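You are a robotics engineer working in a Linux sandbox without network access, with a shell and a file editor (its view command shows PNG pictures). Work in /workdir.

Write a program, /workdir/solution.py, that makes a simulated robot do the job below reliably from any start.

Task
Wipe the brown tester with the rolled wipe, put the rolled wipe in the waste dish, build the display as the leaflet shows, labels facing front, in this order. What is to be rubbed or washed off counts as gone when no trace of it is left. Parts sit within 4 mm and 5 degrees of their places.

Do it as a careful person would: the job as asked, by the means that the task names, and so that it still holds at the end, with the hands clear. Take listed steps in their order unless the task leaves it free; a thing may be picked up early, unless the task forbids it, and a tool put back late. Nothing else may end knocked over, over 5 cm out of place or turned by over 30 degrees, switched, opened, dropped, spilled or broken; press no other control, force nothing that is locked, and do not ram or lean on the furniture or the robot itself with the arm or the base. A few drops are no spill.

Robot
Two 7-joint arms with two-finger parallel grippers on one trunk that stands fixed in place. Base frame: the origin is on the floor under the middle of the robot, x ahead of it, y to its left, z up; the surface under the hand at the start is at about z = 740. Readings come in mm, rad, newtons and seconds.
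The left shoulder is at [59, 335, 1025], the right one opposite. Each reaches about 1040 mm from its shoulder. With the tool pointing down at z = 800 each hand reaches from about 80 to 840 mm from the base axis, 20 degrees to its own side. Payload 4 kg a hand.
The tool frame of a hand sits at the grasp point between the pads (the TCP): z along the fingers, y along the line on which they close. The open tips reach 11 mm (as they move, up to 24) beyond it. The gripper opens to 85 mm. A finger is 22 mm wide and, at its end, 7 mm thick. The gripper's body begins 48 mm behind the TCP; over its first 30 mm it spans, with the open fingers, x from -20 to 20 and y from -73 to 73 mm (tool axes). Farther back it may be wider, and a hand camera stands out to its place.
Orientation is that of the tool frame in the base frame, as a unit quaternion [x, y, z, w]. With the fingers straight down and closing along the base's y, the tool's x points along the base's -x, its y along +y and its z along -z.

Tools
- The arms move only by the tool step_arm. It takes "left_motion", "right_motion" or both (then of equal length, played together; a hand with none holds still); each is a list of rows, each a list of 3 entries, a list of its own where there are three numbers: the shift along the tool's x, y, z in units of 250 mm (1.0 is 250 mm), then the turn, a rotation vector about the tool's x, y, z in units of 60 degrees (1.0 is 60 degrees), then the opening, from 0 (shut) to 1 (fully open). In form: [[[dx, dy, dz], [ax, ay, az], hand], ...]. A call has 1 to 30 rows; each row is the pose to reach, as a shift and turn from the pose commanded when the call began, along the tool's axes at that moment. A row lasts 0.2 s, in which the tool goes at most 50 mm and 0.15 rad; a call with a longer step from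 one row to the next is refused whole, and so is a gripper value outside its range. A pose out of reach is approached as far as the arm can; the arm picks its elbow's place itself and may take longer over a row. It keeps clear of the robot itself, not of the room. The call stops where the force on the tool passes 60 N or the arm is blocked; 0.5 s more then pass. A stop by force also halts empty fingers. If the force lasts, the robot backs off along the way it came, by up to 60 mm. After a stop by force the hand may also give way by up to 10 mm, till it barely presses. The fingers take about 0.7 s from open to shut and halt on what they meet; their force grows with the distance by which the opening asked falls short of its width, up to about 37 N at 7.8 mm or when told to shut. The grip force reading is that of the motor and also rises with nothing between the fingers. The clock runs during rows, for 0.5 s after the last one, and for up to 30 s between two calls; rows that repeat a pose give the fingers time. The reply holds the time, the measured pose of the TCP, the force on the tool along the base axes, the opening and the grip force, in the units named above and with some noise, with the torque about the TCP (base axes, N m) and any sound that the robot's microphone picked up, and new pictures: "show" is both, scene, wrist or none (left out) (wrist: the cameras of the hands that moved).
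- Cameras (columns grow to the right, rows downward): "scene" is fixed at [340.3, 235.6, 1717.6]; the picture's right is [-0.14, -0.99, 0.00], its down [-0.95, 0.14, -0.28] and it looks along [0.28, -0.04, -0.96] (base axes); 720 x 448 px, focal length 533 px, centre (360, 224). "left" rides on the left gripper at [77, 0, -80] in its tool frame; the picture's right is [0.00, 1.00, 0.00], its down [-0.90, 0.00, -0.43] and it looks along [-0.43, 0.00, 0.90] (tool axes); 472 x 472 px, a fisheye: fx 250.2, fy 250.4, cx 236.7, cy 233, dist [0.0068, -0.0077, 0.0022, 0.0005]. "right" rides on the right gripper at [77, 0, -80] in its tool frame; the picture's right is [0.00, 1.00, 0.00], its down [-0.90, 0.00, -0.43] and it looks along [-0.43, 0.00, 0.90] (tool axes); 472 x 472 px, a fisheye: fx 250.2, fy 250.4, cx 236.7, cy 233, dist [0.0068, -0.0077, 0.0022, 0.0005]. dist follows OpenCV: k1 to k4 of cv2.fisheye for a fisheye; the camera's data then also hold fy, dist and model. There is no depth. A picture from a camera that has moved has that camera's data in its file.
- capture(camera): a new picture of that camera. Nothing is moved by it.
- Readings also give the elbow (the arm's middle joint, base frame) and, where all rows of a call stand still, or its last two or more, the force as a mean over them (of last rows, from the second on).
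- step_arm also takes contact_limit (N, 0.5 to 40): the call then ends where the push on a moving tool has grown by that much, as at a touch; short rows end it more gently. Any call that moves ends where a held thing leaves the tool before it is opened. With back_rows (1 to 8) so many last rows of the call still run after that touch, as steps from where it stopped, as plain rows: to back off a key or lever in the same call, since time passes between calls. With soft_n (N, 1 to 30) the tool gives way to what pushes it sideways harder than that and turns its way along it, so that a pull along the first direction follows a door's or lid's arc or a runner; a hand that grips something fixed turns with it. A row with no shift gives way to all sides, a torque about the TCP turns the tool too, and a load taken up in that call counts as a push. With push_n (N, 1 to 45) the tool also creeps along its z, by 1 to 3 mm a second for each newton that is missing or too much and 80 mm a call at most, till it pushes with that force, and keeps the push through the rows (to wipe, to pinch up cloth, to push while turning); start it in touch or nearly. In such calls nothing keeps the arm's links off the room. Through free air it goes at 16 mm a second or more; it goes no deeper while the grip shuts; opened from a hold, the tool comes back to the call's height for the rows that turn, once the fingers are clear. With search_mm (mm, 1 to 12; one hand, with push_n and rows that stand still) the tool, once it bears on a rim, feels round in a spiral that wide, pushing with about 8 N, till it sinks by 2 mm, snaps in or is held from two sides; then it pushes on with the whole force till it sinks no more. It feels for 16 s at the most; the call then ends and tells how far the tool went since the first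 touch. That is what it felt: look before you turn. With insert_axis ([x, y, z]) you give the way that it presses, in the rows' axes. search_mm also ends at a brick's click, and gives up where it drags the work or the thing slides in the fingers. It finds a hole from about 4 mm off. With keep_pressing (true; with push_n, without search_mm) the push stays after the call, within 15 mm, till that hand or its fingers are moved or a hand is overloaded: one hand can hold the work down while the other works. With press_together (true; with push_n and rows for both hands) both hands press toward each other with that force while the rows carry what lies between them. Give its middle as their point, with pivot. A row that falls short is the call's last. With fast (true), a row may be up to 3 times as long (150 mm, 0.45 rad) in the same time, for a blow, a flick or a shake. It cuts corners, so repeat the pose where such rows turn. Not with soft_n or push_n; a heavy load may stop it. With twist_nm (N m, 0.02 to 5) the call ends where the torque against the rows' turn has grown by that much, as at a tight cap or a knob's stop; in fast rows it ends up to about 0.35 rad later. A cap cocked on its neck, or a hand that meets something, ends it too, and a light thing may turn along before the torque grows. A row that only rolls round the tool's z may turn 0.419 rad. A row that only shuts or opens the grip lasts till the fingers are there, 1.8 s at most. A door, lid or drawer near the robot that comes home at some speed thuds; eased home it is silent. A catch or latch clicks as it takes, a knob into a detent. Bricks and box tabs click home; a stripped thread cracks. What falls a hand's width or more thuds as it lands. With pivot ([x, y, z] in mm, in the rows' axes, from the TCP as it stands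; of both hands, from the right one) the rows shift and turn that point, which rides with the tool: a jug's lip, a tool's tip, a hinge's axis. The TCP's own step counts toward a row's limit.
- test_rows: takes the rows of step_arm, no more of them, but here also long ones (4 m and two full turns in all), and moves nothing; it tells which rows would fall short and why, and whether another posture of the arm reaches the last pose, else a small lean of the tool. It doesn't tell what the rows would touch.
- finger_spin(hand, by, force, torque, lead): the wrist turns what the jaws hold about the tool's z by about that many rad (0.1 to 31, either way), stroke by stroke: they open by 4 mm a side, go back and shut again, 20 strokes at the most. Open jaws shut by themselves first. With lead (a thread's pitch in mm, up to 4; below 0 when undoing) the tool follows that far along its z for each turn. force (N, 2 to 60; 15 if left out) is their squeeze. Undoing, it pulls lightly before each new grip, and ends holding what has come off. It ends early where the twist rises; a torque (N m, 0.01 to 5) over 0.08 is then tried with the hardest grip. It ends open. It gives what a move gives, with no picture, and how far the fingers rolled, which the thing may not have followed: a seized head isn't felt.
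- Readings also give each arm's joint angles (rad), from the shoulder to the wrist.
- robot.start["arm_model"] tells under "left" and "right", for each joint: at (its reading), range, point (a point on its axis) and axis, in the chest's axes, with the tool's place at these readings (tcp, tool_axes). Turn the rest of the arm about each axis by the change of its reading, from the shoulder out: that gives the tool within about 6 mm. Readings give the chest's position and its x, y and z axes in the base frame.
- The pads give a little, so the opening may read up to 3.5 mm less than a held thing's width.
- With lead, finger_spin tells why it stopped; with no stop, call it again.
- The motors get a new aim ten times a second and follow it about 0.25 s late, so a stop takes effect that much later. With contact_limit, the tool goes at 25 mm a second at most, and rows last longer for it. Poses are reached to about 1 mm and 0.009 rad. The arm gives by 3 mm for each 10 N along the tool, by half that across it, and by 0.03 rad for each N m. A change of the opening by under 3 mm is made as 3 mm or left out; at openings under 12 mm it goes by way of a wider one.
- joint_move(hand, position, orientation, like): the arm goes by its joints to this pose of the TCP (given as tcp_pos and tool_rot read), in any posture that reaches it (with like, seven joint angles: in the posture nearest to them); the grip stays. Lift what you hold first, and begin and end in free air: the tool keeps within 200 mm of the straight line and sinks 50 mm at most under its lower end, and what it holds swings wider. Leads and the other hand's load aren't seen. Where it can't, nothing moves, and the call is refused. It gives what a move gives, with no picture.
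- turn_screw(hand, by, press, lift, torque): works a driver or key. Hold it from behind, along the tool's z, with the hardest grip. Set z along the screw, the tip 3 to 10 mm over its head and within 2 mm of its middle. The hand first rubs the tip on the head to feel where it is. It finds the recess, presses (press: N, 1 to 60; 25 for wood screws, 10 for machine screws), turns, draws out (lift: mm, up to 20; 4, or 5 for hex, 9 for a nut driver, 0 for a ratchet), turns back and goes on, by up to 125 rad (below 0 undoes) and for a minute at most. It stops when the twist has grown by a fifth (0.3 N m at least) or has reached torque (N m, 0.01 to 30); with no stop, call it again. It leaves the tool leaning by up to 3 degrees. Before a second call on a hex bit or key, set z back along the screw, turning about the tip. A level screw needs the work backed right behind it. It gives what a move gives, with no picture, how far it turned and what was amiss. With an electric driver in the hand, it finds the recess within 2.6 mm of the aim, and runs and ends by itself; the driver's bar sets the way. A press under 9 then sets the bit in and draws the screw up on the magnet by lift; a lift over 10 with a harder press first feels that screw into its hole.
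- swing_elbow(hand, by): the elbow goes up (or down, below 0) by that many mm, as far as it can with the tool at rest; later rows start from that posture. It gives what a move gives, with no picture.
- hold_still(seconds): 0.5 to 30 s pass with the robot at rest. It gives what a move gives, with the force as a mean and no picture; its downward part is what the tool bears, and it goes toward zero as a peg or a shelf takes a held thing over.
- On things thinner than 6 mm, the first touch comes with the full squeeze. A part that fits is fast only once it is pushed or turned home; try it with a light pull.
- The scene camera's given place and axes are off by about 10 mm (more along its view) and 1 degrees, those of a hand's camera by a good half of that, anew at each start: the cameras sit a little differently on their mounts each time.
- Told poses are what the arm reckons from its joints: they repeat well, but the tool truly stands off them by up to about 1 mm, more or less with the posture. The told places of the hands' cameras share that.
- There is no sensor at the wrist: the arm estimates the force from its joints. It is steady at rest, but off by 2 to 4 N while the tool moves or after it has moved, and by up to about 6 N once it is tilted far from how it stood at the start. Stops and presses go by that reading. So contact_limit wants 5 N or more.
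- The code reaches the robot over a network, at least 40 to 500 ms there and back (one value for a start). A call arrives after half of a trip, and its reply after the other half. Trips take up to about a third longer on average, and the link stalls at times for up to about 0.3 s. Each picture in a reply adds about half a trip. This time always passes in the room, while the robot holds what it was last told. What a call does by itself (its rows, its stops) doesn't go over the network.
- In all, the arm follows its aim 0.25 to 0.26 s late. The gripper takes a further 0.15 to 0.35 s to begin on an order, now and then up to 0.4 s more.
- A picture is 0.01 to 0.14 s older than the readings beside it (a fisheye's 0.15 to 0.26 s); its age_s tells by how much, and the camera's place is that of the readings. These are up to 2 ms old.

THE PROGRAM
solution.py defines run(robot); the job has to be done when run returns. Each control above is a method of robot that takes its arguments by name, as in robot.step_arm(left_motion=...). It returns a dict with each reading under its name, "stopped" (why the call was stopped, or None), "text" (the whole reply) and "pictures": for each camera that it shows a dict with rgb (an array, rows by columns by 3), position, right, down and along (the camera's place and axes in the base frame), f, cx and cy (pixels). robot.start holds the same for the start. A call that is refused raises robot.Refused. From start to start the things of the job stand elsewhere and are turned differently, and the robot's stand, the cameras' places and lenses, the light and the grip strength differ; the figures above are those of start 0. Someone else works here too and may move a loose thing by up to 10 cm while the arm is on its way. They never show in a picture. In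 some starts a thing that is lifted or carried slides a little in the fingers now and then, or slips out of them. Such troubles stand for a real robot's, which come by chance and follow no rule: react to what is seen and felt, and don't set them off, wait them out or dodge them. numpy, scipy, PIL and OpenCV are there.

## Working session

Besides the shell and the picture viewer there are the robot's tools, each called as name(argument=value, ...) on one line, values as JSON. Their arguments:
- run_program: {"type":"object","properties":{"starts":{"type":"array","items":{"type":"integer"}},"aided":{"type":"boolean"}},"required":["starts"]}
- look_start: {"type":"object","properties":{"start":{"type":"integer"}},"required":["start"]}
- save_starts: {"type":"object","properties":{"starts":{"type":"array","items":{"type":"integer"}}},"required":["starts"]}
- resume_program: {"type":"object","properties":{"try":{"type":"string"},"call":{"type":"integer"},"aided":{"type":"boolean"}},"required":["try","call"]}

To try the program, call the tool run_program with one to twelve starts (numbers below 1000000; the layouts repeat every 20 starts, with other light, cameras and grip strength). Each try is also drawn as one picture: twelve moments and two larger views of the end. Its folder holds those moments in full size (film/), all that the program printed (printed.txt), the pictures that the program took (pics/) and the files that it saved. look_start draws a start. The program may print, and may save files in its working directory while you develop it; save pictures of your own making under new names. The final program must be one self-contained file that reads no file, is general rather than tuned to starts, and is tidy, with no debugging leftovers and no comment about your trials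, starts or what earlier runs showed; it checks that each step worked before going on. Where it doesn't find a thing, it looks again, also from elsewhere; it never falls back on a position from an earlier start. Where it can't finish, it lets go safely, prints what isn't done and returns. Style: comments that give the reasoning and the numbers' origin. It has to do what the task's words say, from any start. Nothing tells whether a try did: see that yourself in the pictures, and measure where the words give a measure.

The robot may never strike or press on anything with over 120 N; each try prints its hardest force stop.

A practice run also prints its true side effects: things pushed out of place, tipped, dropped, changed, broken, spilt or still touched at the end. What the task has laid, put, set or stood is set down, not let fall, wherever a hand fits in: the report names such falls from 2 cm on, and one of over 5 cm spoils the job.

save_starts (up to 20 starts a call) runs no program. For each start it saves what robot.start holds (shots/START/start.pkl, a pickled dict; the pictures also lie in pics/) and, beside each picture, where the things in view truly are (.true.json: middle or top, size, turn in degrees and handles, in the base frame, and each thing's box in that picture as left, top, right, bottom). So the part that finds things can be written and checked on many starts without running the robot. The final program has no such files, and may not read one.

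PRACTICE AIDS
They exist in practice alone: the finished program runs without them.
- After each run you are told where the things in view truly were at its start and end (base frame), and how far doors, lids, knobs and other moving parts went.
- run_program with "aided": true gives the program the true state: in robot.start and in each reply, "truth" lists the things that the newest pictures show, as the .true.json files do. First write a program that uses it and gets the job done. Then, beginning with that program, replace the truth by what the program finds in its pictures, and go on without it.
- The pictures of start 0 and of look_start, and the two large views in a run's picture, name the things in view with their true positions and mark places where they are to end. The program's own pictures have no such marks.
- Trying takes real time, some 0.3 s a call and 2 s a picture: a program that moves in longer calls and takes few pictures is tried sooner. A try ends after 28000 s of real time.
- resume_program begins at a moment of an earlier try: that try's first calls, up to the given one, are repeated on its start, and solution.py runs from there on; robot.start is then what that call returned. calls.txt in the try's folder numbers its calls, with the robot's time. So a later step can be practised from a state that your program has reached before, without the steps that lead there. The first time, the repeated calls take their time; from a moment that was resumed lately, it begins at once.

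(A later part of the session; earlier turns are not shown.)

View /workdir/v/a.png

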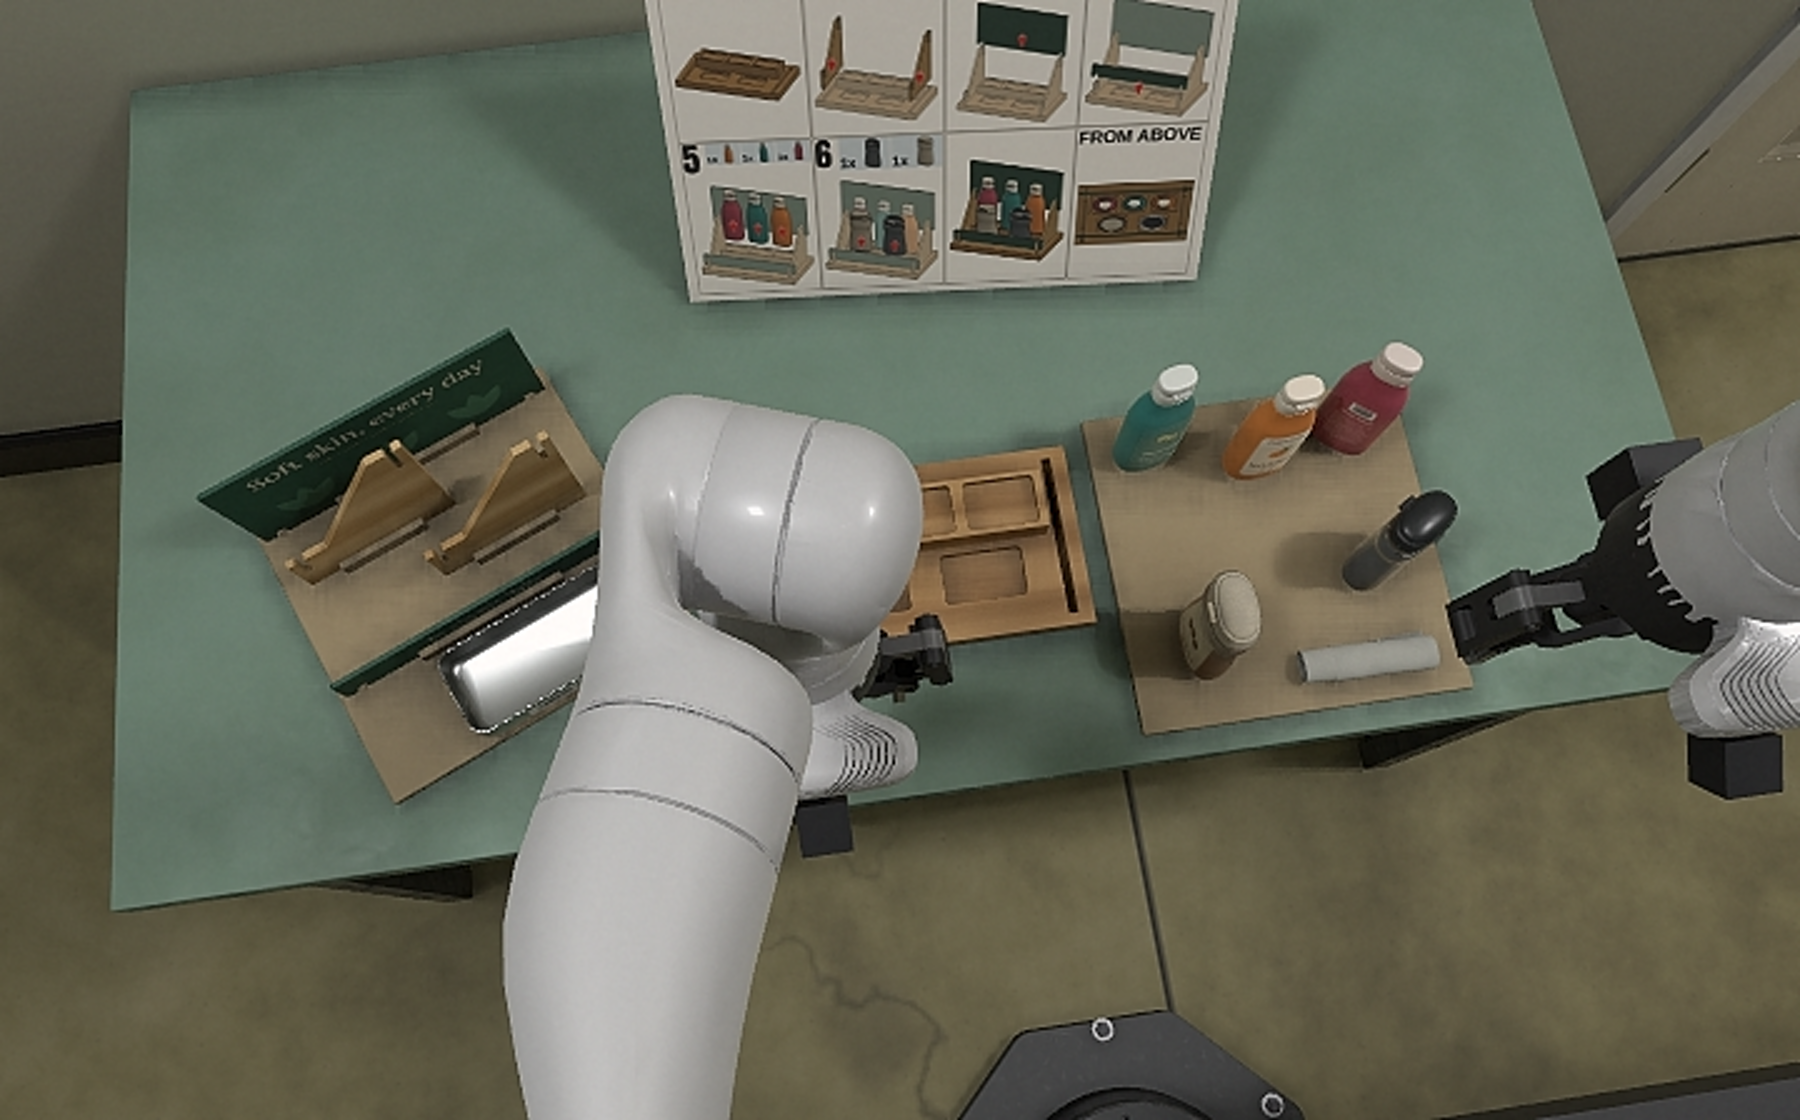

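View /workdir/v/sc0.png

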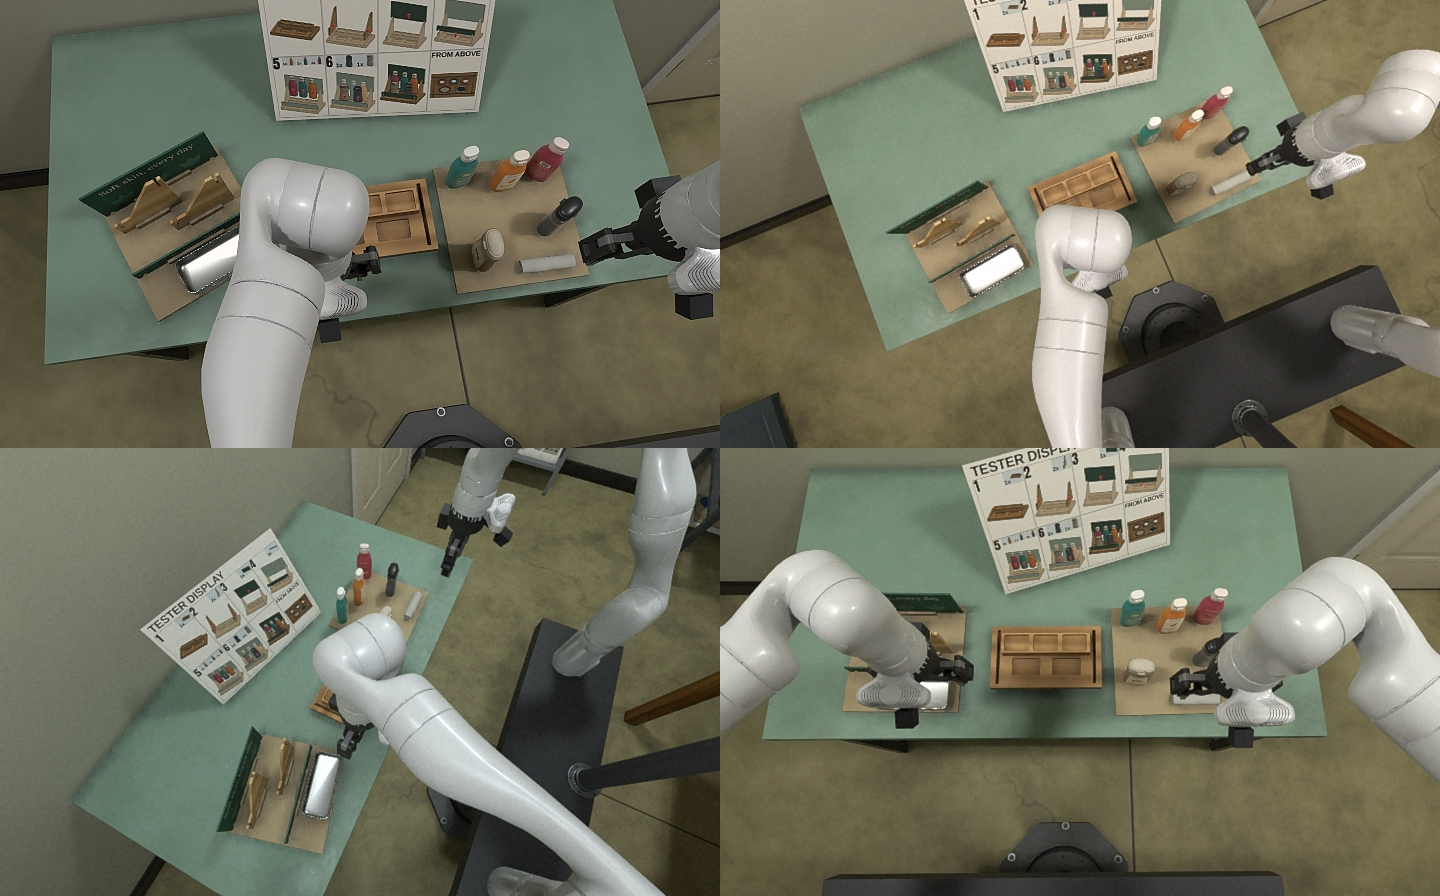

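View /workdir/v/sc4.png

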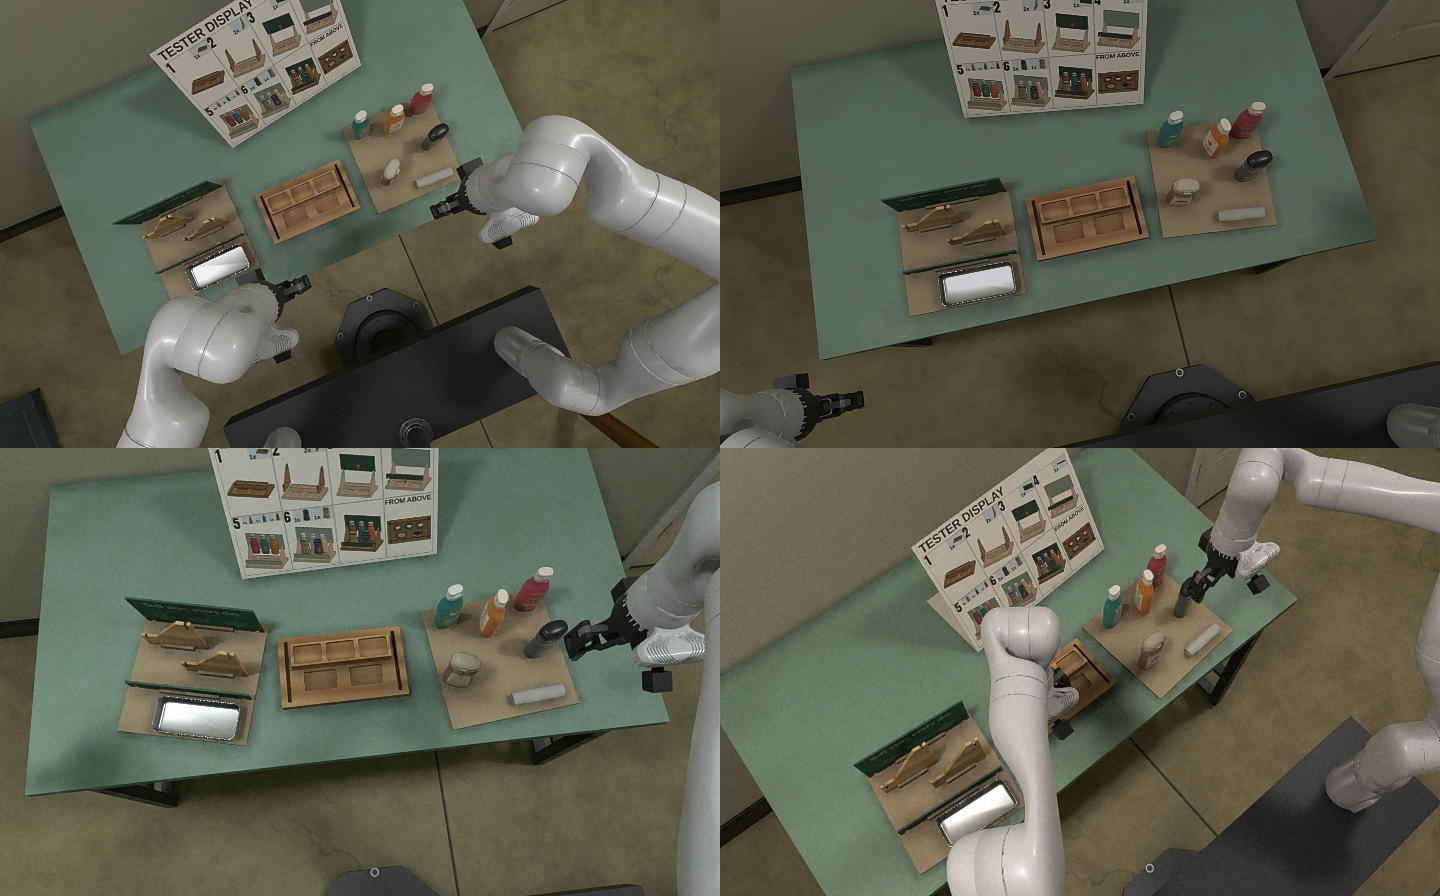

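View /workdir/v/sc8.png

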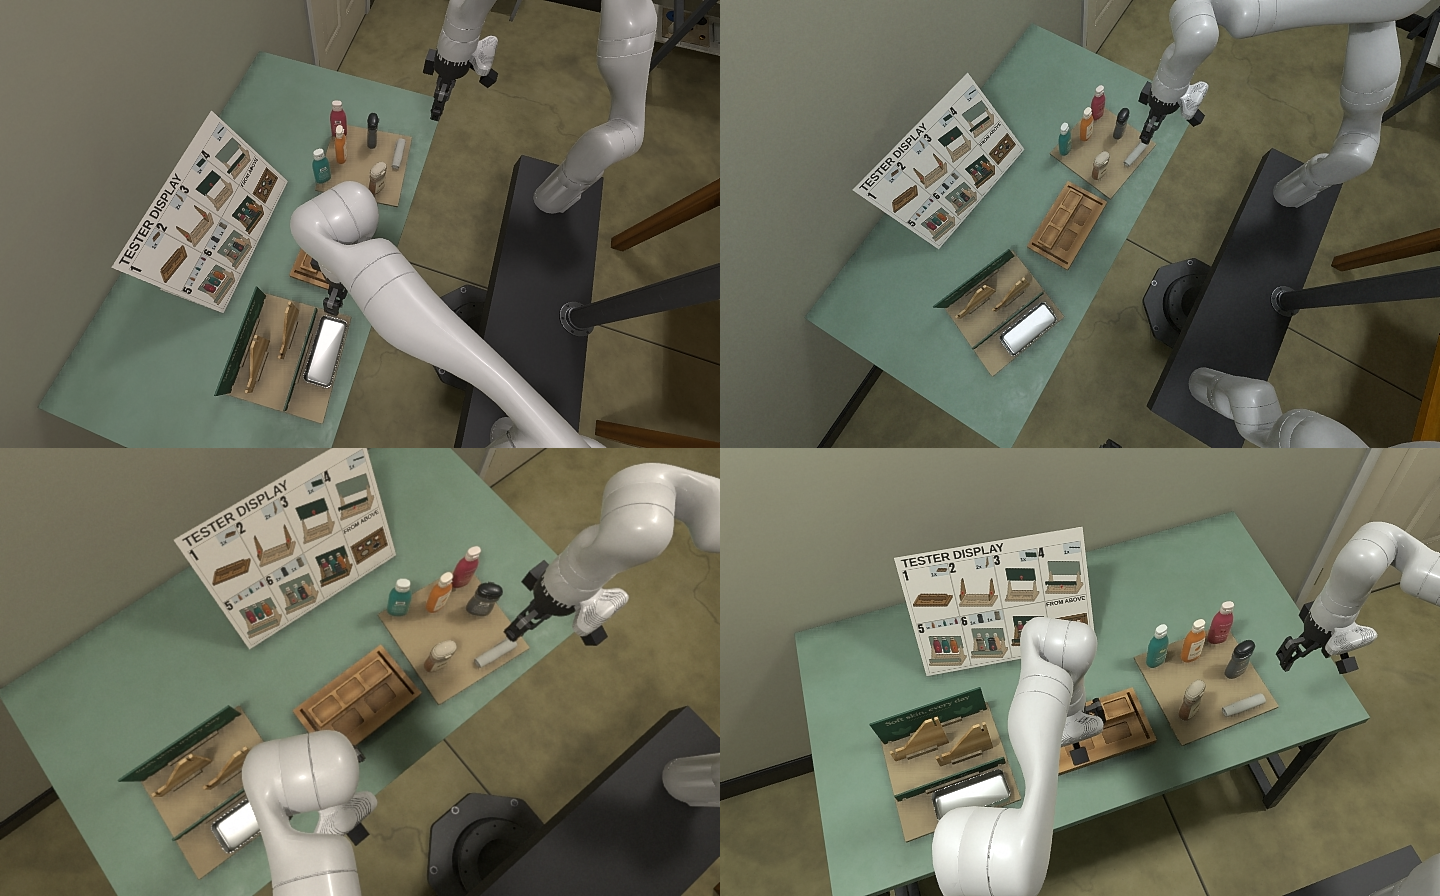

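View /workdir/v/sc12.png

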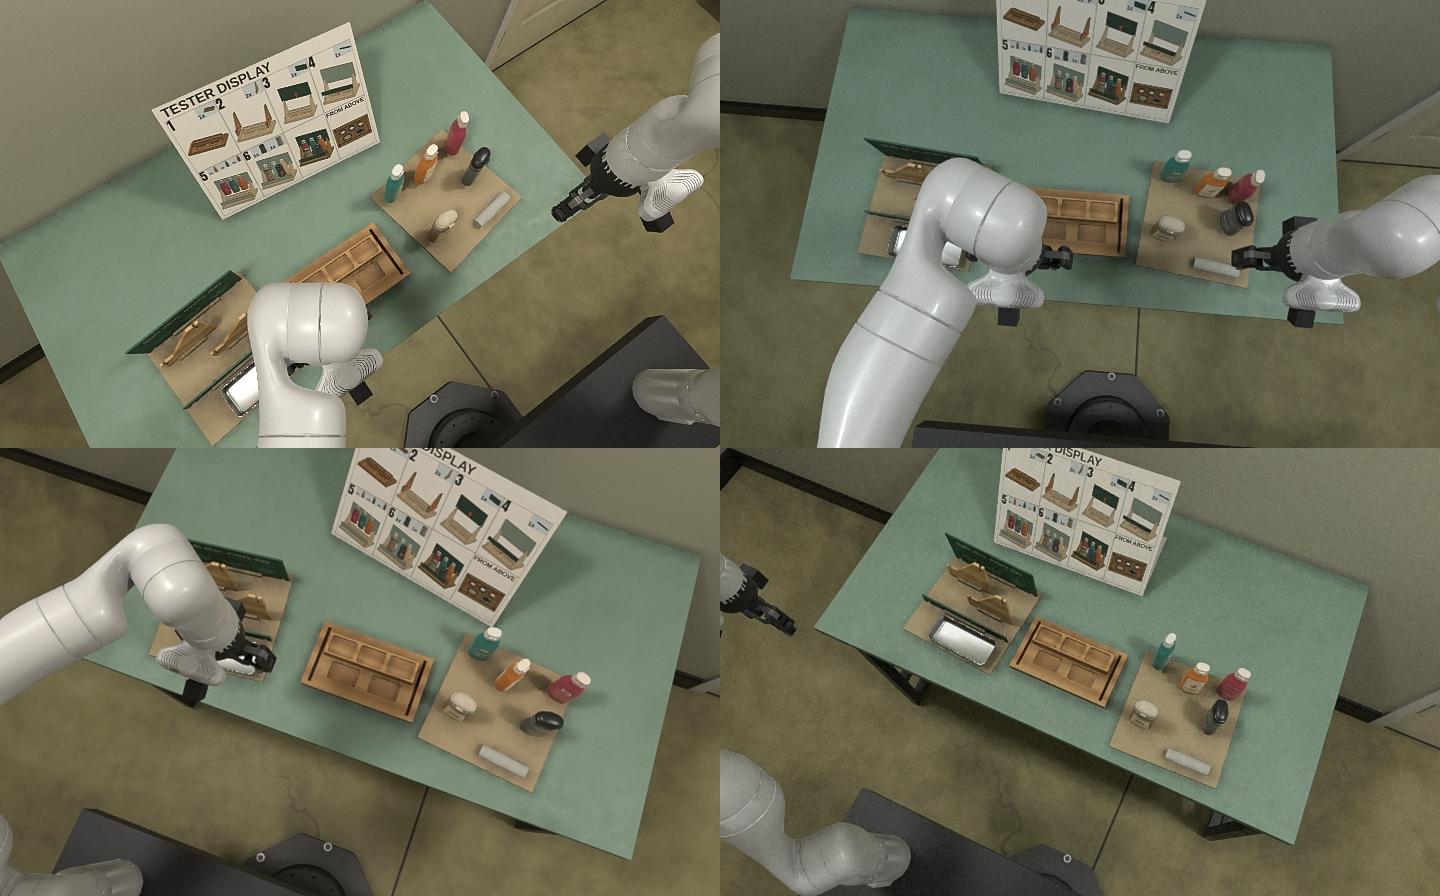

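View /workdir/v/sc16.png

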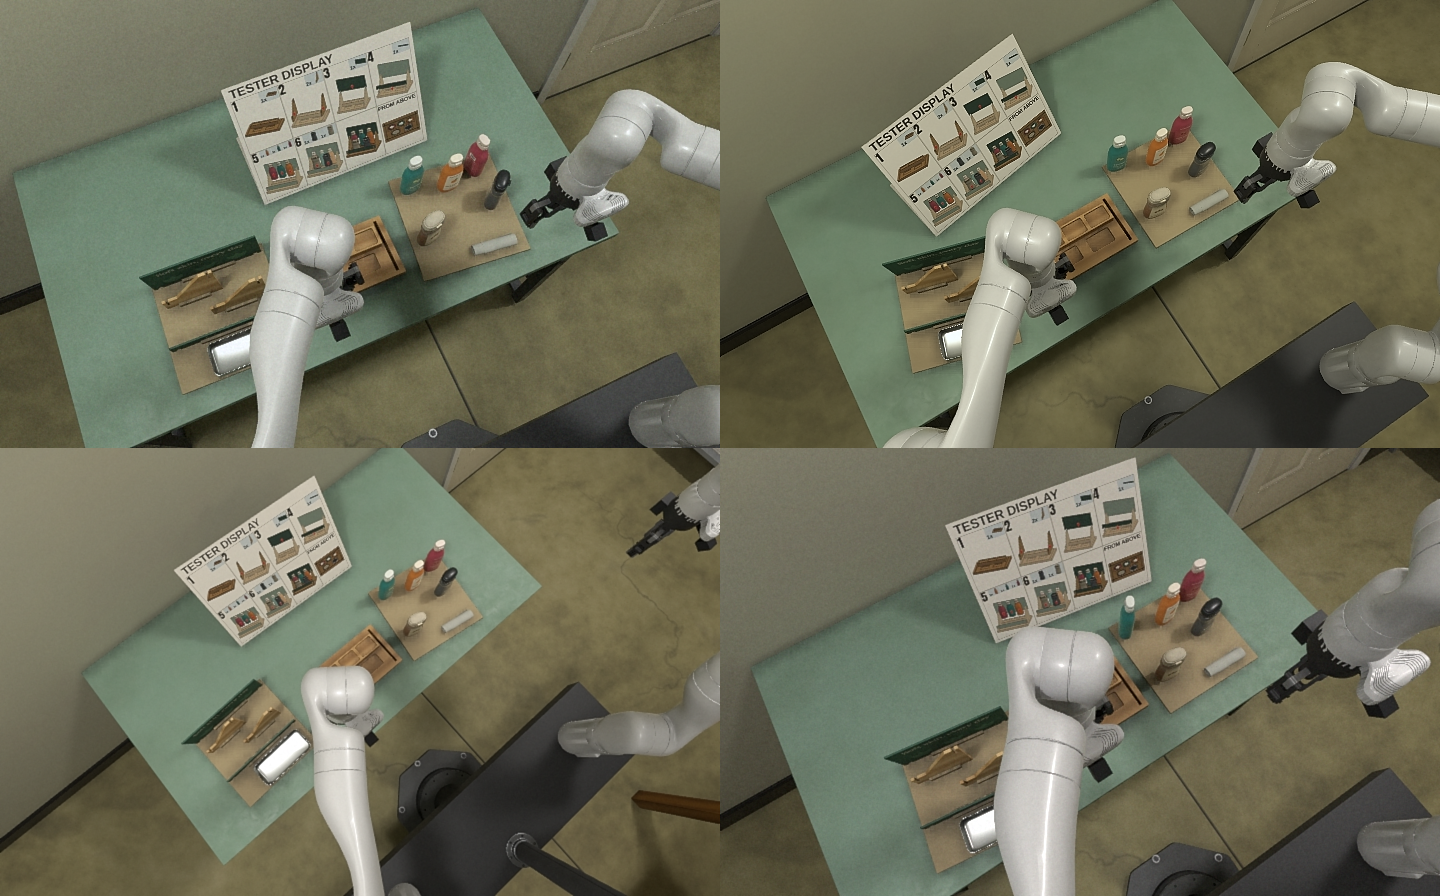

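```bash
cd /workdir; cat > tr.py <<'E'
import json,pickle,numpy as np
def truth(i):
    T={}
    for c in ['scene','left','right']:
        for t in json.load(open(f'shots/{i}/pics/000_{c}.true.json'))['things']:
            p=t.get('centre',t.get('top'))
            T[(t['name'],tuple(p))]=t
    return list(T.values())
if __name__=='__main__':
  for i in range(20):
    s=pickle.load(open(f'shots/{i}/start.pkl','rb'))
    print('==',i,s['left_tcp_pos'],s['right_tcp_pos'],s['chest position'],s['pictures']['scene']['position'],s['pictures']['scene']['f'],s['pictures']['left']['f'])
    o=[]
    for t in sorted(truth(i),key=lambda t:t['name']):
        if 'lid' in t['name']: continue
        p=t.get('centre',t.get('top'))
        o.append('%s %s %s'%(t['name'].replace(' tester','').replace('display ',''),','.join('%d'%v for v in p),'y%d'%t['yaw'] if 'yaw' in t else ''))
    print('; '.join(o))
E
python tr.py
```

```text
== 0 [478.9, 256.5, 1011.5] [443.9, -121.9, 1091.9] [-0.1, -0.0, 1024.7] [ 340.3  235.6 1717.6] 533.0 250.2
brown 528,-33,801 y179; base 625,170,763 y-90; dish 591,452,752 y-66; front rail 628,502,764 y-66; grey 572,-178,801 y122; header card 757,559,805 y-66; orange 668,-102,816 y-85; pink 681,-176,816 y52; rolled wipe 497,-156,757 ; side cheek 696,582,810 y-66; side cheek 689,480,810 y-66; teal 688,-17,816 y-78
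== 1 [496.8, 220.1, 1008.6] [507.7, -194.1, 987.9] [0.1, -0.0, 1025.0] [ 487.4  224.8 1761.3] 383.9 250.2
brown 549,-64,801 y-93; dish 531,456,752 y-83; front rail 581,492,764 y-83; grey 600,-221,801 y-76; header card 721,510,805 y-83; orange 674,-136,816 y-81; pink 700,-219,816 y-95; rolled wipe 506,-200,757 ; side cheek 669,549,810 y-83; side cheek 633,454,810 y-83; teal 697,-40,816 y93
== 2 [506.3, 195.7, 1037.4] [484.1, -247.1, 1074.5] [0.0, -0.2, 1025.0] [ 416.3  361.9 1716.4] 340.8 250.2
brown 613,-182,801 y-95; dish 564,314,752 y-75; front rail 608,356,764 y-75; grey 657,-340,801 y-78; header card 745,392,805 y-75; orange 735,-258,816 y-83; pink 765,-357,816 y-154; rolled wipe 565,-316,757 ; side cheek 689,424,810 y-75; side cheek 665,325,810 y-75; teal 753,-173,816 y-76; waste dish 564,314,762 y-75
== 3 [510.3, 186.3, 1005.4] [478.0, -258.0, 1045.8] [0.1, -0.2, 1024.8] [ 319.9  -50.7 1718.2] 442.9 250.2
brown 575,-180,801 y-96; dish 540,311,752 y-91; front rail 594,340,764 y-91; grey 619,-339,801 y-79; header card 735,338,805 y-91; orange 697,-258,816 y-84; pink 719,-342,816 y-98; rolled wipe 527,-314,757 ; side cheek 690,384,810 y-91; side cheek 641,294,810 y-91; teal 715,-172,816 y-77; waste dish 540,311,762 y-91
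== 4 [444.8, 116.9, 1049.7] [466.6, -277.6, 1042.9] [-0.1, 0.1, 1024.8] [ 469.1  -59.1 1749.9] 367.7 250.2
brown 603,-208,801 y-50; dish 557,302,752 y-88; front rail 610,333,764 y-88; grey 641,-350,801 y-80; header card 751,337,805 y-88; orange 722,-271,816 y-85; pink 741,-356,816 y-99; rolled wipe 550,-322,757 ; side cheek 703,381,810 y-88; side cheek 658,290,810 y-88; teal 743,-186,816 y-78
== 5 [346.3, 703.1, 1020.4] [456.5, -589.9, 1033.8] [0.1, -0.0, 1024.8] [ 341.3  275.8 1926.7] 546.5 250.2
brown 624,10,801 y-102; dish 530,478,752 y-91; front rail 584,507,764 y-91; grey 649,-153,801 y-85; header card 725,505,805 y-91; orange 723,-91,816 y-167; parts board 620,507,751 y-91; pink 748,-168,816 y-104; rolled wipe 561,-118,757 ; side cheek 680,551,810 y-91; side cheek 631,462,810 y-91; teal 764,1,816 y-83; waste dish 530,478,762 y-91
== 6 [452.3, 595.5, 1037.2] [510.5, -364.7, 1032.0] [0.0, -0.2, 1024.8] [ 265.8    8.9 1761.4] 538.4 250.2
brown 575,-203,801 y71; dish 549,306,752 y-103; front rail 609,323,764 y-103; grey 618,-373,801 y-74; header card 746,290,805 y-103; orange 678,-281,816 y-8; pink 718,-368,816 y-93; rolled wipe 524,-355,757 ; side cheek 711,345,810 y-103; side cheek 644,268,810 y-103; teal 701,-199,816 y-72
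== 7 [526.9, 132.7, 1008.8] [516.1, -302.3, 1014.8] [0.1, -0.1, 1024.9] [ 195.   312.4 2033.1] 615.4 250.2
brown 549,-198,801 y-92; dish 511,313,752 y-95; front rail 568,338,764 y-95; grey 601,-354,801 y-75; header card 708,325,805 y-95; orange 667,-283,816 y-22; pink 702,-351,816 y-94; rolled wipe 508,-334,757 ; side cheek 666,374,810 y-95; side cheek 610,289,810 y-95; teal 685,-200,816 y102
== 8 [518.4, 163.0, 1002.3] [450.9, -303.6, 1044.5] [-0.1, -0.0, 1024.9] [ 425.3  323.2 1715.6] 360.1 250.2
brown 559,-195,801 y-114; base 625,20,763 y-90; dish 532,290,752 y-86; front rail 584,324,764 y-86; grey 626,-349,801 y-73; header card 724,335,805 y-86; orange 697,-260,816 y-78; pink 735,-344,816 y18; rolled wipe 532,-332,757 ; side cheek 675,376,810 y-86; side cheek 634,283,810 y-86; teal 724,-171,816 y46; waste dish 532,290,762 y-86
== 9 [301.2, 579.6, 1096.9] [523.4, -145.5, 1024.0] [-0.1, -0.0, 1024.6] [ 459.6  380.9 1817.1] 355.0 250.2
brown 624,-83,801 y-106; dish 564,443,752 y-111; front rail 625,451,764 y-111; grey 638,-247,801 y-89; header card 757,401,805 y-111; orange 730,-181,816 y-94; pink 736,-268,816 y-108; rolled wipe 552,-206,757 ; side cheek 730,459,810 y-111; side cheek 653,392,810 y-111; teal 763,-100,816 y-87
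== 10 [514.4, 275.1, 1001.8] [512.3, -179.6, 998.1] [0.1, -0.0, 1024.8] [ 461.7  253.8 1752.2] 456.5 250.2
brown 586,-76,801 y-103; dish 568,435,752 y-92; front rail 623,463,764 y-92; grey 626,-242,801 y42; header card 764,458,805 y-92; orange 697,-169,816 y-91; pink 707,-256,816 y-105; rolled wipe 521,-203,757 ; side cheek 720,505,810 y-92; side cheek 669,417,810 y-92; teal 742,-91,816 y50
== 11 [516.2, 169.9, 1016.3] [527.6, -338.8, 992.9] [-0.1, -0.1, 1024.8] [  81.3  287.2 2012.4] 615.4 250.2
brown 600,-155,801 y-61; base 625,70,763 y-90; dish 564,372,752 y-88; front rail 617,403,764 y-88; grey 660,-306,801 y-77; header card 758,407,805 y-88; orange 736,-222,816 y-82; pink 760,-306,816 y-96; rolled wipe 568,-284,757 ; side cheek 711,451,810 y-88; side cheek 666,359,810 y-88; teal 751,-136,816 y-75
== 12 [516.0, 171.9, 1040.0] [465.8, -278.6, 1086.1] [0.0, -0.0, 1024.9] [ 457.1  158.7 1759. ] 462.1 250.2
brown 594,-164,801 y-86; base 625,70,763 y-90; dish 552,330,752 y-84; front rail 602,366,764 y-84; grey 663,-314,801 y-69; header card 743,381,805 y-84; orange 727,-220,816 y-74; pink 750,-325,816 y151; rolled wipe 568,-304,757 ; side cheek 692,421,810 y-84; side cheek 654,326,810 y-84; teal 731,-133,816 y-67; waste dish 552,330,762 y-84
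== 13 [491.4, 231.7, 1059.7] [520.0, -158.2, 1026.4] [0.1, -0.1, 1024.8] [ 404.4  149.3 1734.8] 436.2 250.2
brown 615,-36,801 y-104; dish 539,488,752 y-95; front rail 596,513,764 y-95; grey 651,-186,801 y-162; header card 736,500,805 y-95; orange 724,-130,816 y-92; pink 721,-203,816 y172; rolled wipe 548,-161,757 ; side cheek 694,549,810 y-95; side cheek 638,464,810 y-95; teal 755,-49,816 y-85
== 14 [503.5, 204.9, 1046.3] [366.1, -690.5, 1006.8] [0.2, -0.0, 1024.9] [ 337.   -68.5 1886.1] 551.6 250.2
brown 608,-180,801 y-103; base 625,20,763 y-90; dish 555,323,752 y-83; front rail 605,359,764 y-83; grey 630,-344,801 y-86; header card 746,375,805 y-83; orange 705,-260,816 y-31; parts board 641,363,751 y-83; pink 718,-372,816 y72; rolled wipe 542,-307,757 ; side cheek 695,414,810 y-83; side cheek 657,319,810 y-83; teal 747,-190,816 y-84; waste dish 555,323,762 y-83
== 15 [370.4, 687.8, 1002.2] [335.2, -545.2, 1062.3] [0.0, -0.0, 1024.8] [ 229.9  -29.5 1900.2] 511.1 250.2
brown 561,-44,801 y-95; dish 560,423,752 y-94; front rail 616,449,764 y-94; grey 621,-190,801 y-166; header card 757,440,805 y-94; orange 684,-119,816 y-83; pink 708,-203,816 y-97; rolled wipe 515,-179,757 ; side cheek 714,488,810 y-94; side cheek 660,401,810 y-94; teal 717,-32,816 y165; waste dish 560,423,762 y-94
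== 16 [504.0, 204.8, 1023.3] [486.0, -243.4, 1020.0] [-0.0, 0.0, 1024.7] [ 237.7  267.9 2048.6] 615.4 250.2
brown 609,-86,801 y-75; base 625,120,763 y-90; dish 533,370,752 y-92; front rail 588,398,764 y-92; grey 633,-264,801 y-46; header card 729,393,805 y-92; orange 707,-184,816 y-91; pink 722,-259,816 y7; rolled wipe 531,-218,757 ; side cheek 684,440,810 y-92; side cheek 633,352,810 y-92; teal 736,-101,816 y-84
== 17 [513.5, 178.0, 998.3] [455.3, -298.0, 1042.6] [0.0, 0.1, 1024.8] [ 249.1  237.6 2042.7] 558.0 250.2
brown 598,-181,801 y-98; base 625,20,763 y-90; dish 549,343,752 y-105; front rail 609,358,764 y-105; grey 636,-342,801 y-81; header card 745,321,805 y-105; orange 717,-262,816 y-86; pink 736,-348,816 y-100; rolled wipe 545,-314,757 ; side cheek 713,376,810 y-105; side cheek 643,302,810 y-105; teal 753,-168,816 y-102; waste dish 549,343,762 y-105
== 18 [526.2, 134.2, 1007.8] [363.6, -692.2, 1013.4] [-0.2, 0.1, 1024.7] [ 442.2  173.9 1874.8] 392.2 250.2
brown 604,-190,801 y-105; base 625,20,763 y-90; dish 563,336,752 y-87; front rail 615,369,764 y-87; grey 640,-348,801 y-88; header card 756,376,805 y-87; orange 711,-287,816 y-93; parts board 651,371,751 y-87; pink 719,-374,816 y-107; rolled wipe 534,-314,757 ; side cheek 708,419,810 y-87; side cheek 665,326,810 y-87; teal 743,-205,816 y-86; waste dish 563,336,762 y-87
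== 19 [533.2, 105.9, 1009.7] [404.7, -218.8, 1094.7] [0.0, 0.1, 1024.7] [ 378.2  162.6 1723.2] 449.0 250.2
brown 595,-184,801 y-97; base 625,20,763 y-90; dish 512,294,752 y-97; front rail 569,317,764 y-97; grey 645,-324,801 y-83; header card 709,299,805 y-97; orange 715,-264,816 y-85; parts board 605,313,751 y-97; pink 734,-349,816 y-99; rolled wipe 543,-317,757 ; side cheek 669,350,810 y-97; side cheek 610,267,810 y-97; teal 738,-165,816 y150; waste dish 512,294,762 y-97
```

```bash
cd /workdir; python - <<'E'
from tr import *
seen={}
for i in range(20):
    for t in truth(i):
        if t['name'] not in seen:
            seen[t['name']]=1; print(i,t)
for i in range(20):
    for t in truth(i):
        if t['name'] in('rolled wipe',): print(i,t['corners'],t['top_z'],t['lies_open'])
E
```

```text
0 {'name': 'rolled wipe', 'centre': [497.0, -156.0, 757.0], 'corners': [[485.0, -101.0, 756.0], [483.0, -201.0, 756.0], [513.0, -200.0, 753.0], [509.0, -101.0, 756.0]], 'top_z': 768.0, 'own_corners': [[496.0, -103.0, 764.0], [491.0, -123.0, 762.0], [506.0, -126.0, 749.0], [508.0, -101.0, 752.0]], 'lies_open': 0.11, 'box': [190, 194, 250, 210]}
0 {'name': 'brown tester', 'centre': [528.0, -33.0, 801.0], 'size': [59.0, 34.0, 105.0], 'yaw': 179.0, 'tilt': 0, 'foot_top_z': [748.0, 853.0], 'box': [277, 201, 305, 248]}
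0 {'name': 'display dish', 'top': [591.0, 452.0, 752.0], 'size': [154.0, 64.0], 'yaw': -66.0}
0 {'name': 'side cheek', 'centre': [696.0, 582.0, 810.0], 'size': [124.0, 6.0, 125.0], 'yaw': -66.0, 'tilt': 0, 'foot_top_z': [748.0, 873.0], 'box': [463, 261, 491, 311]}
0 {'name': 'header card', 'centre': [757.0, 559.0, 805.0], 'size': [244.0, 4.0, 115.0], 'yaw': -66.0, 'tilt': 3, 'foot_top_z': [748.0, 863.0], 'box': [425, 270, 506, 338]}
0 {'name': 'front rail', 'centre': [628.0, 502.0, 764.0], 'size': [244.0, 4.0, 32.0], 'yaw': -66.0, 'tilt': 0, 'foot_top_z': [748.0, 780.0], 'box': [432, 235, 494, 279]}
0 {'name': 'pink tester', 'centre': [681.0, -176.0, 816.0], 'size': [51.0, 33.0, 135.0], 'yaw': 52.0, 'tilt': 0, 'foot_top_z': [748.0, 883.0], 'box': [196, 278, 223, 332]}
0 {'name': 'teal tester', 'centre': [688.0, -17.0, 816.0], 'size': [51.0, 33.0, 135.0], 'yaw': -78.0, 'tilt': 0, 'foot_top_z': [748.0, 883.0], 'box': [275, 279, 309, 332]}
0 {'name': 'orange tester', 'centre': [668.0, -102.0, 816.0], 'size': [51.0, 33.0, 135.0], 'yaw': -85.0, 'tilt': 0, 'foot_top_z': [748.0, 883.0], 'box': [235, 274, 262, 324]}
0 {'name': 'grey tester', 'centre': [572.0, -178.0, 801.0], 'size': [59.0, 34.0, 105.0], 'yaw': 122.0, 'tilt': 0, 'foot_top_z': [748.0, 853.0], 'box': [187, 229, 222, 268]}
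0 {'name': "brown tester's flip lid", 'centre': [528.0, -32.0, 858.0], 'handles': [[528.0, -15.0, 852.0]], 'moves': 'turns', 'axis': [1.0, -0.01, 0.0], 'pivot': [528.0, -49.0, 850.0], 'now': -0.0, 'shut_open': [0.0, 150.0], 'box': [287, 224, 311, 260]}
0 {'name': "grey tester's flip lid", 'centre': [573.0, -177.0, 858.0], 'handles': [[587.0, -168.0, 852.0]], 'moves': 'turns', 'axis': [0.53, -0.85, 0.0], 'pivot': [558.0, -186.0, 850.0], 'now': -0.0, 'shut_open': [0.0, 150.0], 'box': [185, 256, 217, 282]}
0 {'name': "orange tester's flip lid", 'centre': [667.0, -102.0, 887.0], 'handles': [[656.0, -103.0, 882.0]], 'moves': 'turns', 'axis': [-0.09, 1.0, 0.0], 'pivot': [678.0, -101.0, 881.0], 'now': -0.0, 'shut_open': [0.0, 150.0], 'box': [242, 321, 259, 334]}
0 {'name': 'display base', 'centre': [625.0, 170.0, 763.0], 'size': [248.0, 144.0, 46.0], 'yaw': -90.0, 'tilt': 0, 'foot_top_z': [740.0, 786.0], 'box': [313, 225, 423, 291]}
0 {'name': "pink tester's flip lid", 'centre': [682.0, -177.0, 887.0], 'handles': [[690.0, -183.0, 882.0]], 'moves': 'turns', 'axis': [-0.62, -0.79, 0.0], 'pivot': [673.0, -170.0, 881.0], 'now': -0.0, 'shut_open': [0.0, 150.0], 'box': [197, 327, 215, 340]}
1 {'name': "teal tester's flip lid", 'centre': [697.0, -40.0, 887.0], 'handles': [[708.0, -39.0, 882.0]], 'moves': 'turns', 'axis': [0.04, -1.0, 0.0], 'pivot': [687.0, -40.0, 881.0], 'now': -0.0, 'shut_open': [0.0, 150.0]}
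2 {'name': 'waste dish', 'centre': [564.0, 314.0, 762.0], 'size': [160.0, 70.0, 28.0], 'yaw': -75.0, 'tilt': 0, 'foot_top_z': [748.0, 776.0], 'box': [443, 194, 492, 241]}
5 {'name': 'parts board', 'centre': [620.0, 507.0, 751.0], 'size': [256.0, 256.0, 22.0], 'yaw': -91.0, 'tilt': 0, 'foot_top_z': [740.0, 762.0], 'box': [512, 272, 519, 283]}
0 [[485.0, -101.0, 756.0], [483.0, -201.0, 756.0], [513.0, -200.0, 753.0], [509.0, -101.0, 756.0]] 768.0 0.11
1 [[491.0, -146.0, 760.0], [495.0, -246.0, 760.0], [525.0, -243.0, 753.0], [515.0, -145.0, 756.0]] 768.0 0.11
2 [[552.0, -261.0, 756.0], [552.0, -362.0, 756.0], [582.0, -359.0, 753.0], [576.0, -261.0, 756.0]] 768.0 0.11
3 [[515.0, -260.0, 756.0], [514.0, -360.0, 756.0], [544.0, -358.0, 753.0], [538.0, -259.0, 755.0]] 768.0 0.12
4 [[539.0, -267.0, 756.0], [536.0, -368.0, 756.0], [566.0, -366.0, 753.0], [563.0, -268.0, 755.0]] 768.0 0.11
5 [[542.0, -162.0, 756.0], [572.0, -163.0, 753.0], [578.0, -65.0, 756.0], [554.0, -62.0, 756.0]] 768.0 0.11
6 [[508.0, -302.0, 756.0], [515.0, -402.0, 756.0], [544.0, -398.0, 753.0], [531.0, -300.0, 756.0]] 768.0 0.11
7 [[493.0, -281.0, 756.0], [498.0, -381.0, 756.0], [527.0, -377.0, 753.0], [516.0, -279.0, 755.0]] 768.0 0.11
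8 [[515.0, -279.0, 756.0], [524.0, -379.0, 756.0], [553.0, -374.0, 753.0], [538.0, -277.0, 756.0]] 768.0 0.11
9 [[531.0, -248.0, 756.0], [561.0, -252.0, 753.0], [573.0, -154.0, 755.0], [550.0, -150.0, 756.0]] 768.0 0.11
10 [[502.0, -247.0, 756.0], [532.0, -248.0, 753.0], [539.0, -150.0, 755.0], [516.0, -147.0, 756.0]] 768.0 0.11
11 [[553.0, -230.0, 756.0], [556.0, -330.0, 756.0], [585.0, -327.0, 753.0], [577.0, -229.0, 755.0]] 768.0 0.11
12 [[547.0, -252.0, 756.0], [563.0, -351.0, 756.0], [592.0, -344.0, 753.0], [570.0, -248.0, 756.0]] 768.0 0.11
13 [[528.0, -205.0, 756.0], [558.0, -207.0, 753.0], [567.0, -109.0, 755.0], [543.0, -106.0, 756.0]] 768.0 0.11
14 [[524.0, -351.0, 756.0], [553.0, -352.0, 753.0], [561.0, -254.0, 755.0], [537.0, -251.0, 756.0]] 768.0 0.11
15 [[501.0, -125.0, 756.0], [503.0, -225.0, 756.0], [533.0, -222.0, 753.0], [525.0, -124.0, 756.0]] 768.0 0.11
16 [[512.0, -261.0, 756.0], [541.0, -263.0, 753.0], [549.0, -165.0, 755.0], [525.0, -162.0, 756.0]] 768.0 0.11
17 [[535.0, -259.0, 756.0], [531.0, -359.0, 756.0], [561.0, -358.0, 753.0], [558.0, -259.0, 755.0]] 768.0 0.11
18 [[514.0, -357.0, 756.0], [543.0, -360.0, 753.0], [554.0, -262.0, 756.0], [530.0, -258.0, 756.0]] 768.0 0.11
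19 [[532.0, -262.0, 756.0], [529.0, -362.0, 756.0], [559.0, -361.0, 753.0], [556.0, -262.0, 755.0]] 768.0 0.11
```

look_start(start=5)

```text
time: 0.0
left_tcp_pos: [346.3, 703.1, 1020.4]
left_tool_rot: [0.0, 1.0, 0.001, 0.002]
left_ft_force: [0.0, 0.0, 0.0]
left_torque: [0.0, 0.0, 0.0]
left_opening: 85.1
left_grip_force: 0.1
left_joint angles: [-0.703, 0.408, 0.326, 1.438, -0.134, 1.312, -2.103]
left_elbow: [184.9, 443.9, 1409.9]
right_tcp_pos: [456.5, -589.9, 1033.8]
right_tool_rot: [0.0, 1.0, 0.0, 0.0]
right_ft_force: [0.0, 0.0, 0.0]
right_torque: [0.0, 0.0, 0.0]
right_opening: 85.1
right_grip_force: 0.1
right_joint angles: [-0.297, 0.421, 0.443, 1.391, -0.18, 1.368, -2.4]
right_elbow: [225.0, -387.1, 1407.9]
chest position: [0.1, -0.0, 1024.8]
chest axes: [[1.0, 0.0, 0.0], [0.0, 1.0, 0.0], [0.0, 0.0, 1.0]]
pictures: runs/002_start5/pics/000_scene.png, runs/002_start5/pics/000_right.png, runs/002_start5/pics/000_left.png
```

View /workdir/runs/002_start5/pics/000_scene.png

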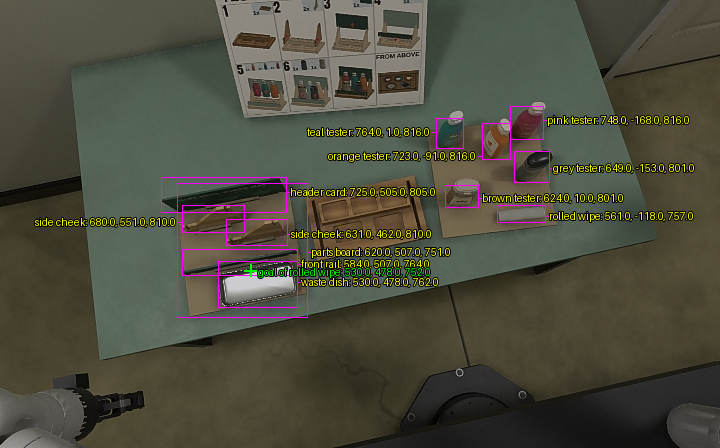

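```bash
cd /workdir; cat > lib0.py <<'E'
import numpy as np, cv2, pickle
from scipy.spatial.transform import Rotation as Rot
def down(yaw=0,pitch=0):
    # yaw about base z; pitch>0 leans fingers forward (away from camera side)
    return Rot.from_euler('z',yaw,degrees=True).as_matrix()@Rot.from_euler('y',-pitch,degrees=True).as_matrix()@np.diag([-1.,1,-1])
class Rb:
    def __init__(s,robot):
        s.r=robot; s.last=dict(robot.start); s.open={h:min(1,s.last[h+'_opening']/85) for h in('left','right')}; s.pics=[]
    def pose(s,h): return np.array(s.last[h+'_tcp_pos'],float),Rot.from_quat(s.last[h+'_tool_rot']).as_matrix()
    def upd(s,r):
        s.last.update({k:v for k,v in r.items() if k!='pictures'}); return r
    def move(s,h,p=None,R=None,op=None,step=40,hold=0,**kw):
        for it in range(5):
            p0,R0=s.pose(h)
            p1=p0 if p is None else np.array(p,float); R1=R0 if R is None else R
            if op is not None: s.open[h]=op/85
            d=R0.T@(p1-p0); w=Rot.from_matrix(R0.T@R1).as_rotvec()
            n=int(max(1,np.ceil(np.linalg.norm(d)/step),np.ceil(np.linalg.norm(w)/.14)))
            m=min(n,30-hold)
            rows=[[list(d*k/n/250),list(w*k/n/np.radians(60)),s.open[h]] for k in range(1,m+1)]
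            rows+=[rows[-1]]*hold
            r=s.upd(s.r.step_arm(**{h+'_motion':rows},**kw))
            if r['stopped'] or m==n: break
        if r['stopped']: print('STOP',r['stopped'])
        e=s.pose(h)[0]-p1
        if np.linalg.norm(e)>3: print('off',h,e.round(1),r['text'][:300] if not r['stopped'] else '')
        return r
    def snap(s,c,tag=''):
        r=s.r.capture(camera=c); p=dict(r['pictures'][c]); p['tag']=tag; p['cam']=c; p['truth']=r.get('truth')
        if c!='scene': p['tcp']=s.pose(c)
        s.pics.append(p); return p
    def save(s): pickle.dump(s.pics,open('pics.pkl','wb'))
    def look(s,h,target,dist,yaw,pitch,tag=''):
        R=down(yaw,pitch); a=R@np.array([-.43,0,.9028]); c=np.array(target)-a*dist
        s.move(h,c-R@np.array([77,0,-80.]),R,hold=2); return s.snap(h,tag)
E
cat lib0.py > solution.py; cat >> solution.py <<'E'
def run(robot):
    b=Rb(robot)
    print(b.last.keys())
    b.move('right',[400,-350,1050])
    b.move('left',[600,170,1000]); 
    r=b.move('left',[760,150,1000],down(0,40),hold=2); print(r['text']); b.snap('left','leaf')
    b.move('left',[800,230,930],down(0,40),hold=2); b.snap('left','leaf')
    b.move('left',[800,70,930],down(0,40),hold=2); b.snap('left','leaf')
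    b.move('left',[600,170,950],down(0,0))
    b.look('left',[625,170,770],220,0,-25,'base')
    b.look('left',[625,170,770],180,0,0,'base')
    b.look('left',[625,170,770],200,0,30,'base')
    b.look('left',[625,270,770],170,0,0,'base')
    b.look('left',[625,70,770],170,0,0,'base')
    b.move('left',[600,300,1000],down(0,0))
    b.look('left',[690,520,800],300,24,-25,'kit')
    b.look('left',[690,520,800],260,24,0,'kit')
    b.look('left',[690,520,800],260,24,30,'kit')
    b.move('left',[500,500,1050],down(0,0))
    b.move('right',[500,-100,1050],down(0,0))
    b.look('right',[600,-100,800],300,0,-25,'tray')
    b.look('right',[600,-100,800],300,0,10,'tray')
    b.look('right',[528,-33,800],220,0,30,'brown')
    b.move('right',[500,-100,1050],down(0,0))
    b.look('right',[528,-33,800],220,90,25,'brown')
    b.move('right',[500,-100,1050],down(0,0))
    b.look('right',[528,-33,800],220,-90,25,'brown')
    b.move('right',[500,-100,1050],down(0,0))
    b.move('right',[400,-450,1050],down(0,0))
    b.snap('scene')
    b.save()
E
```

```text
(no output)
```

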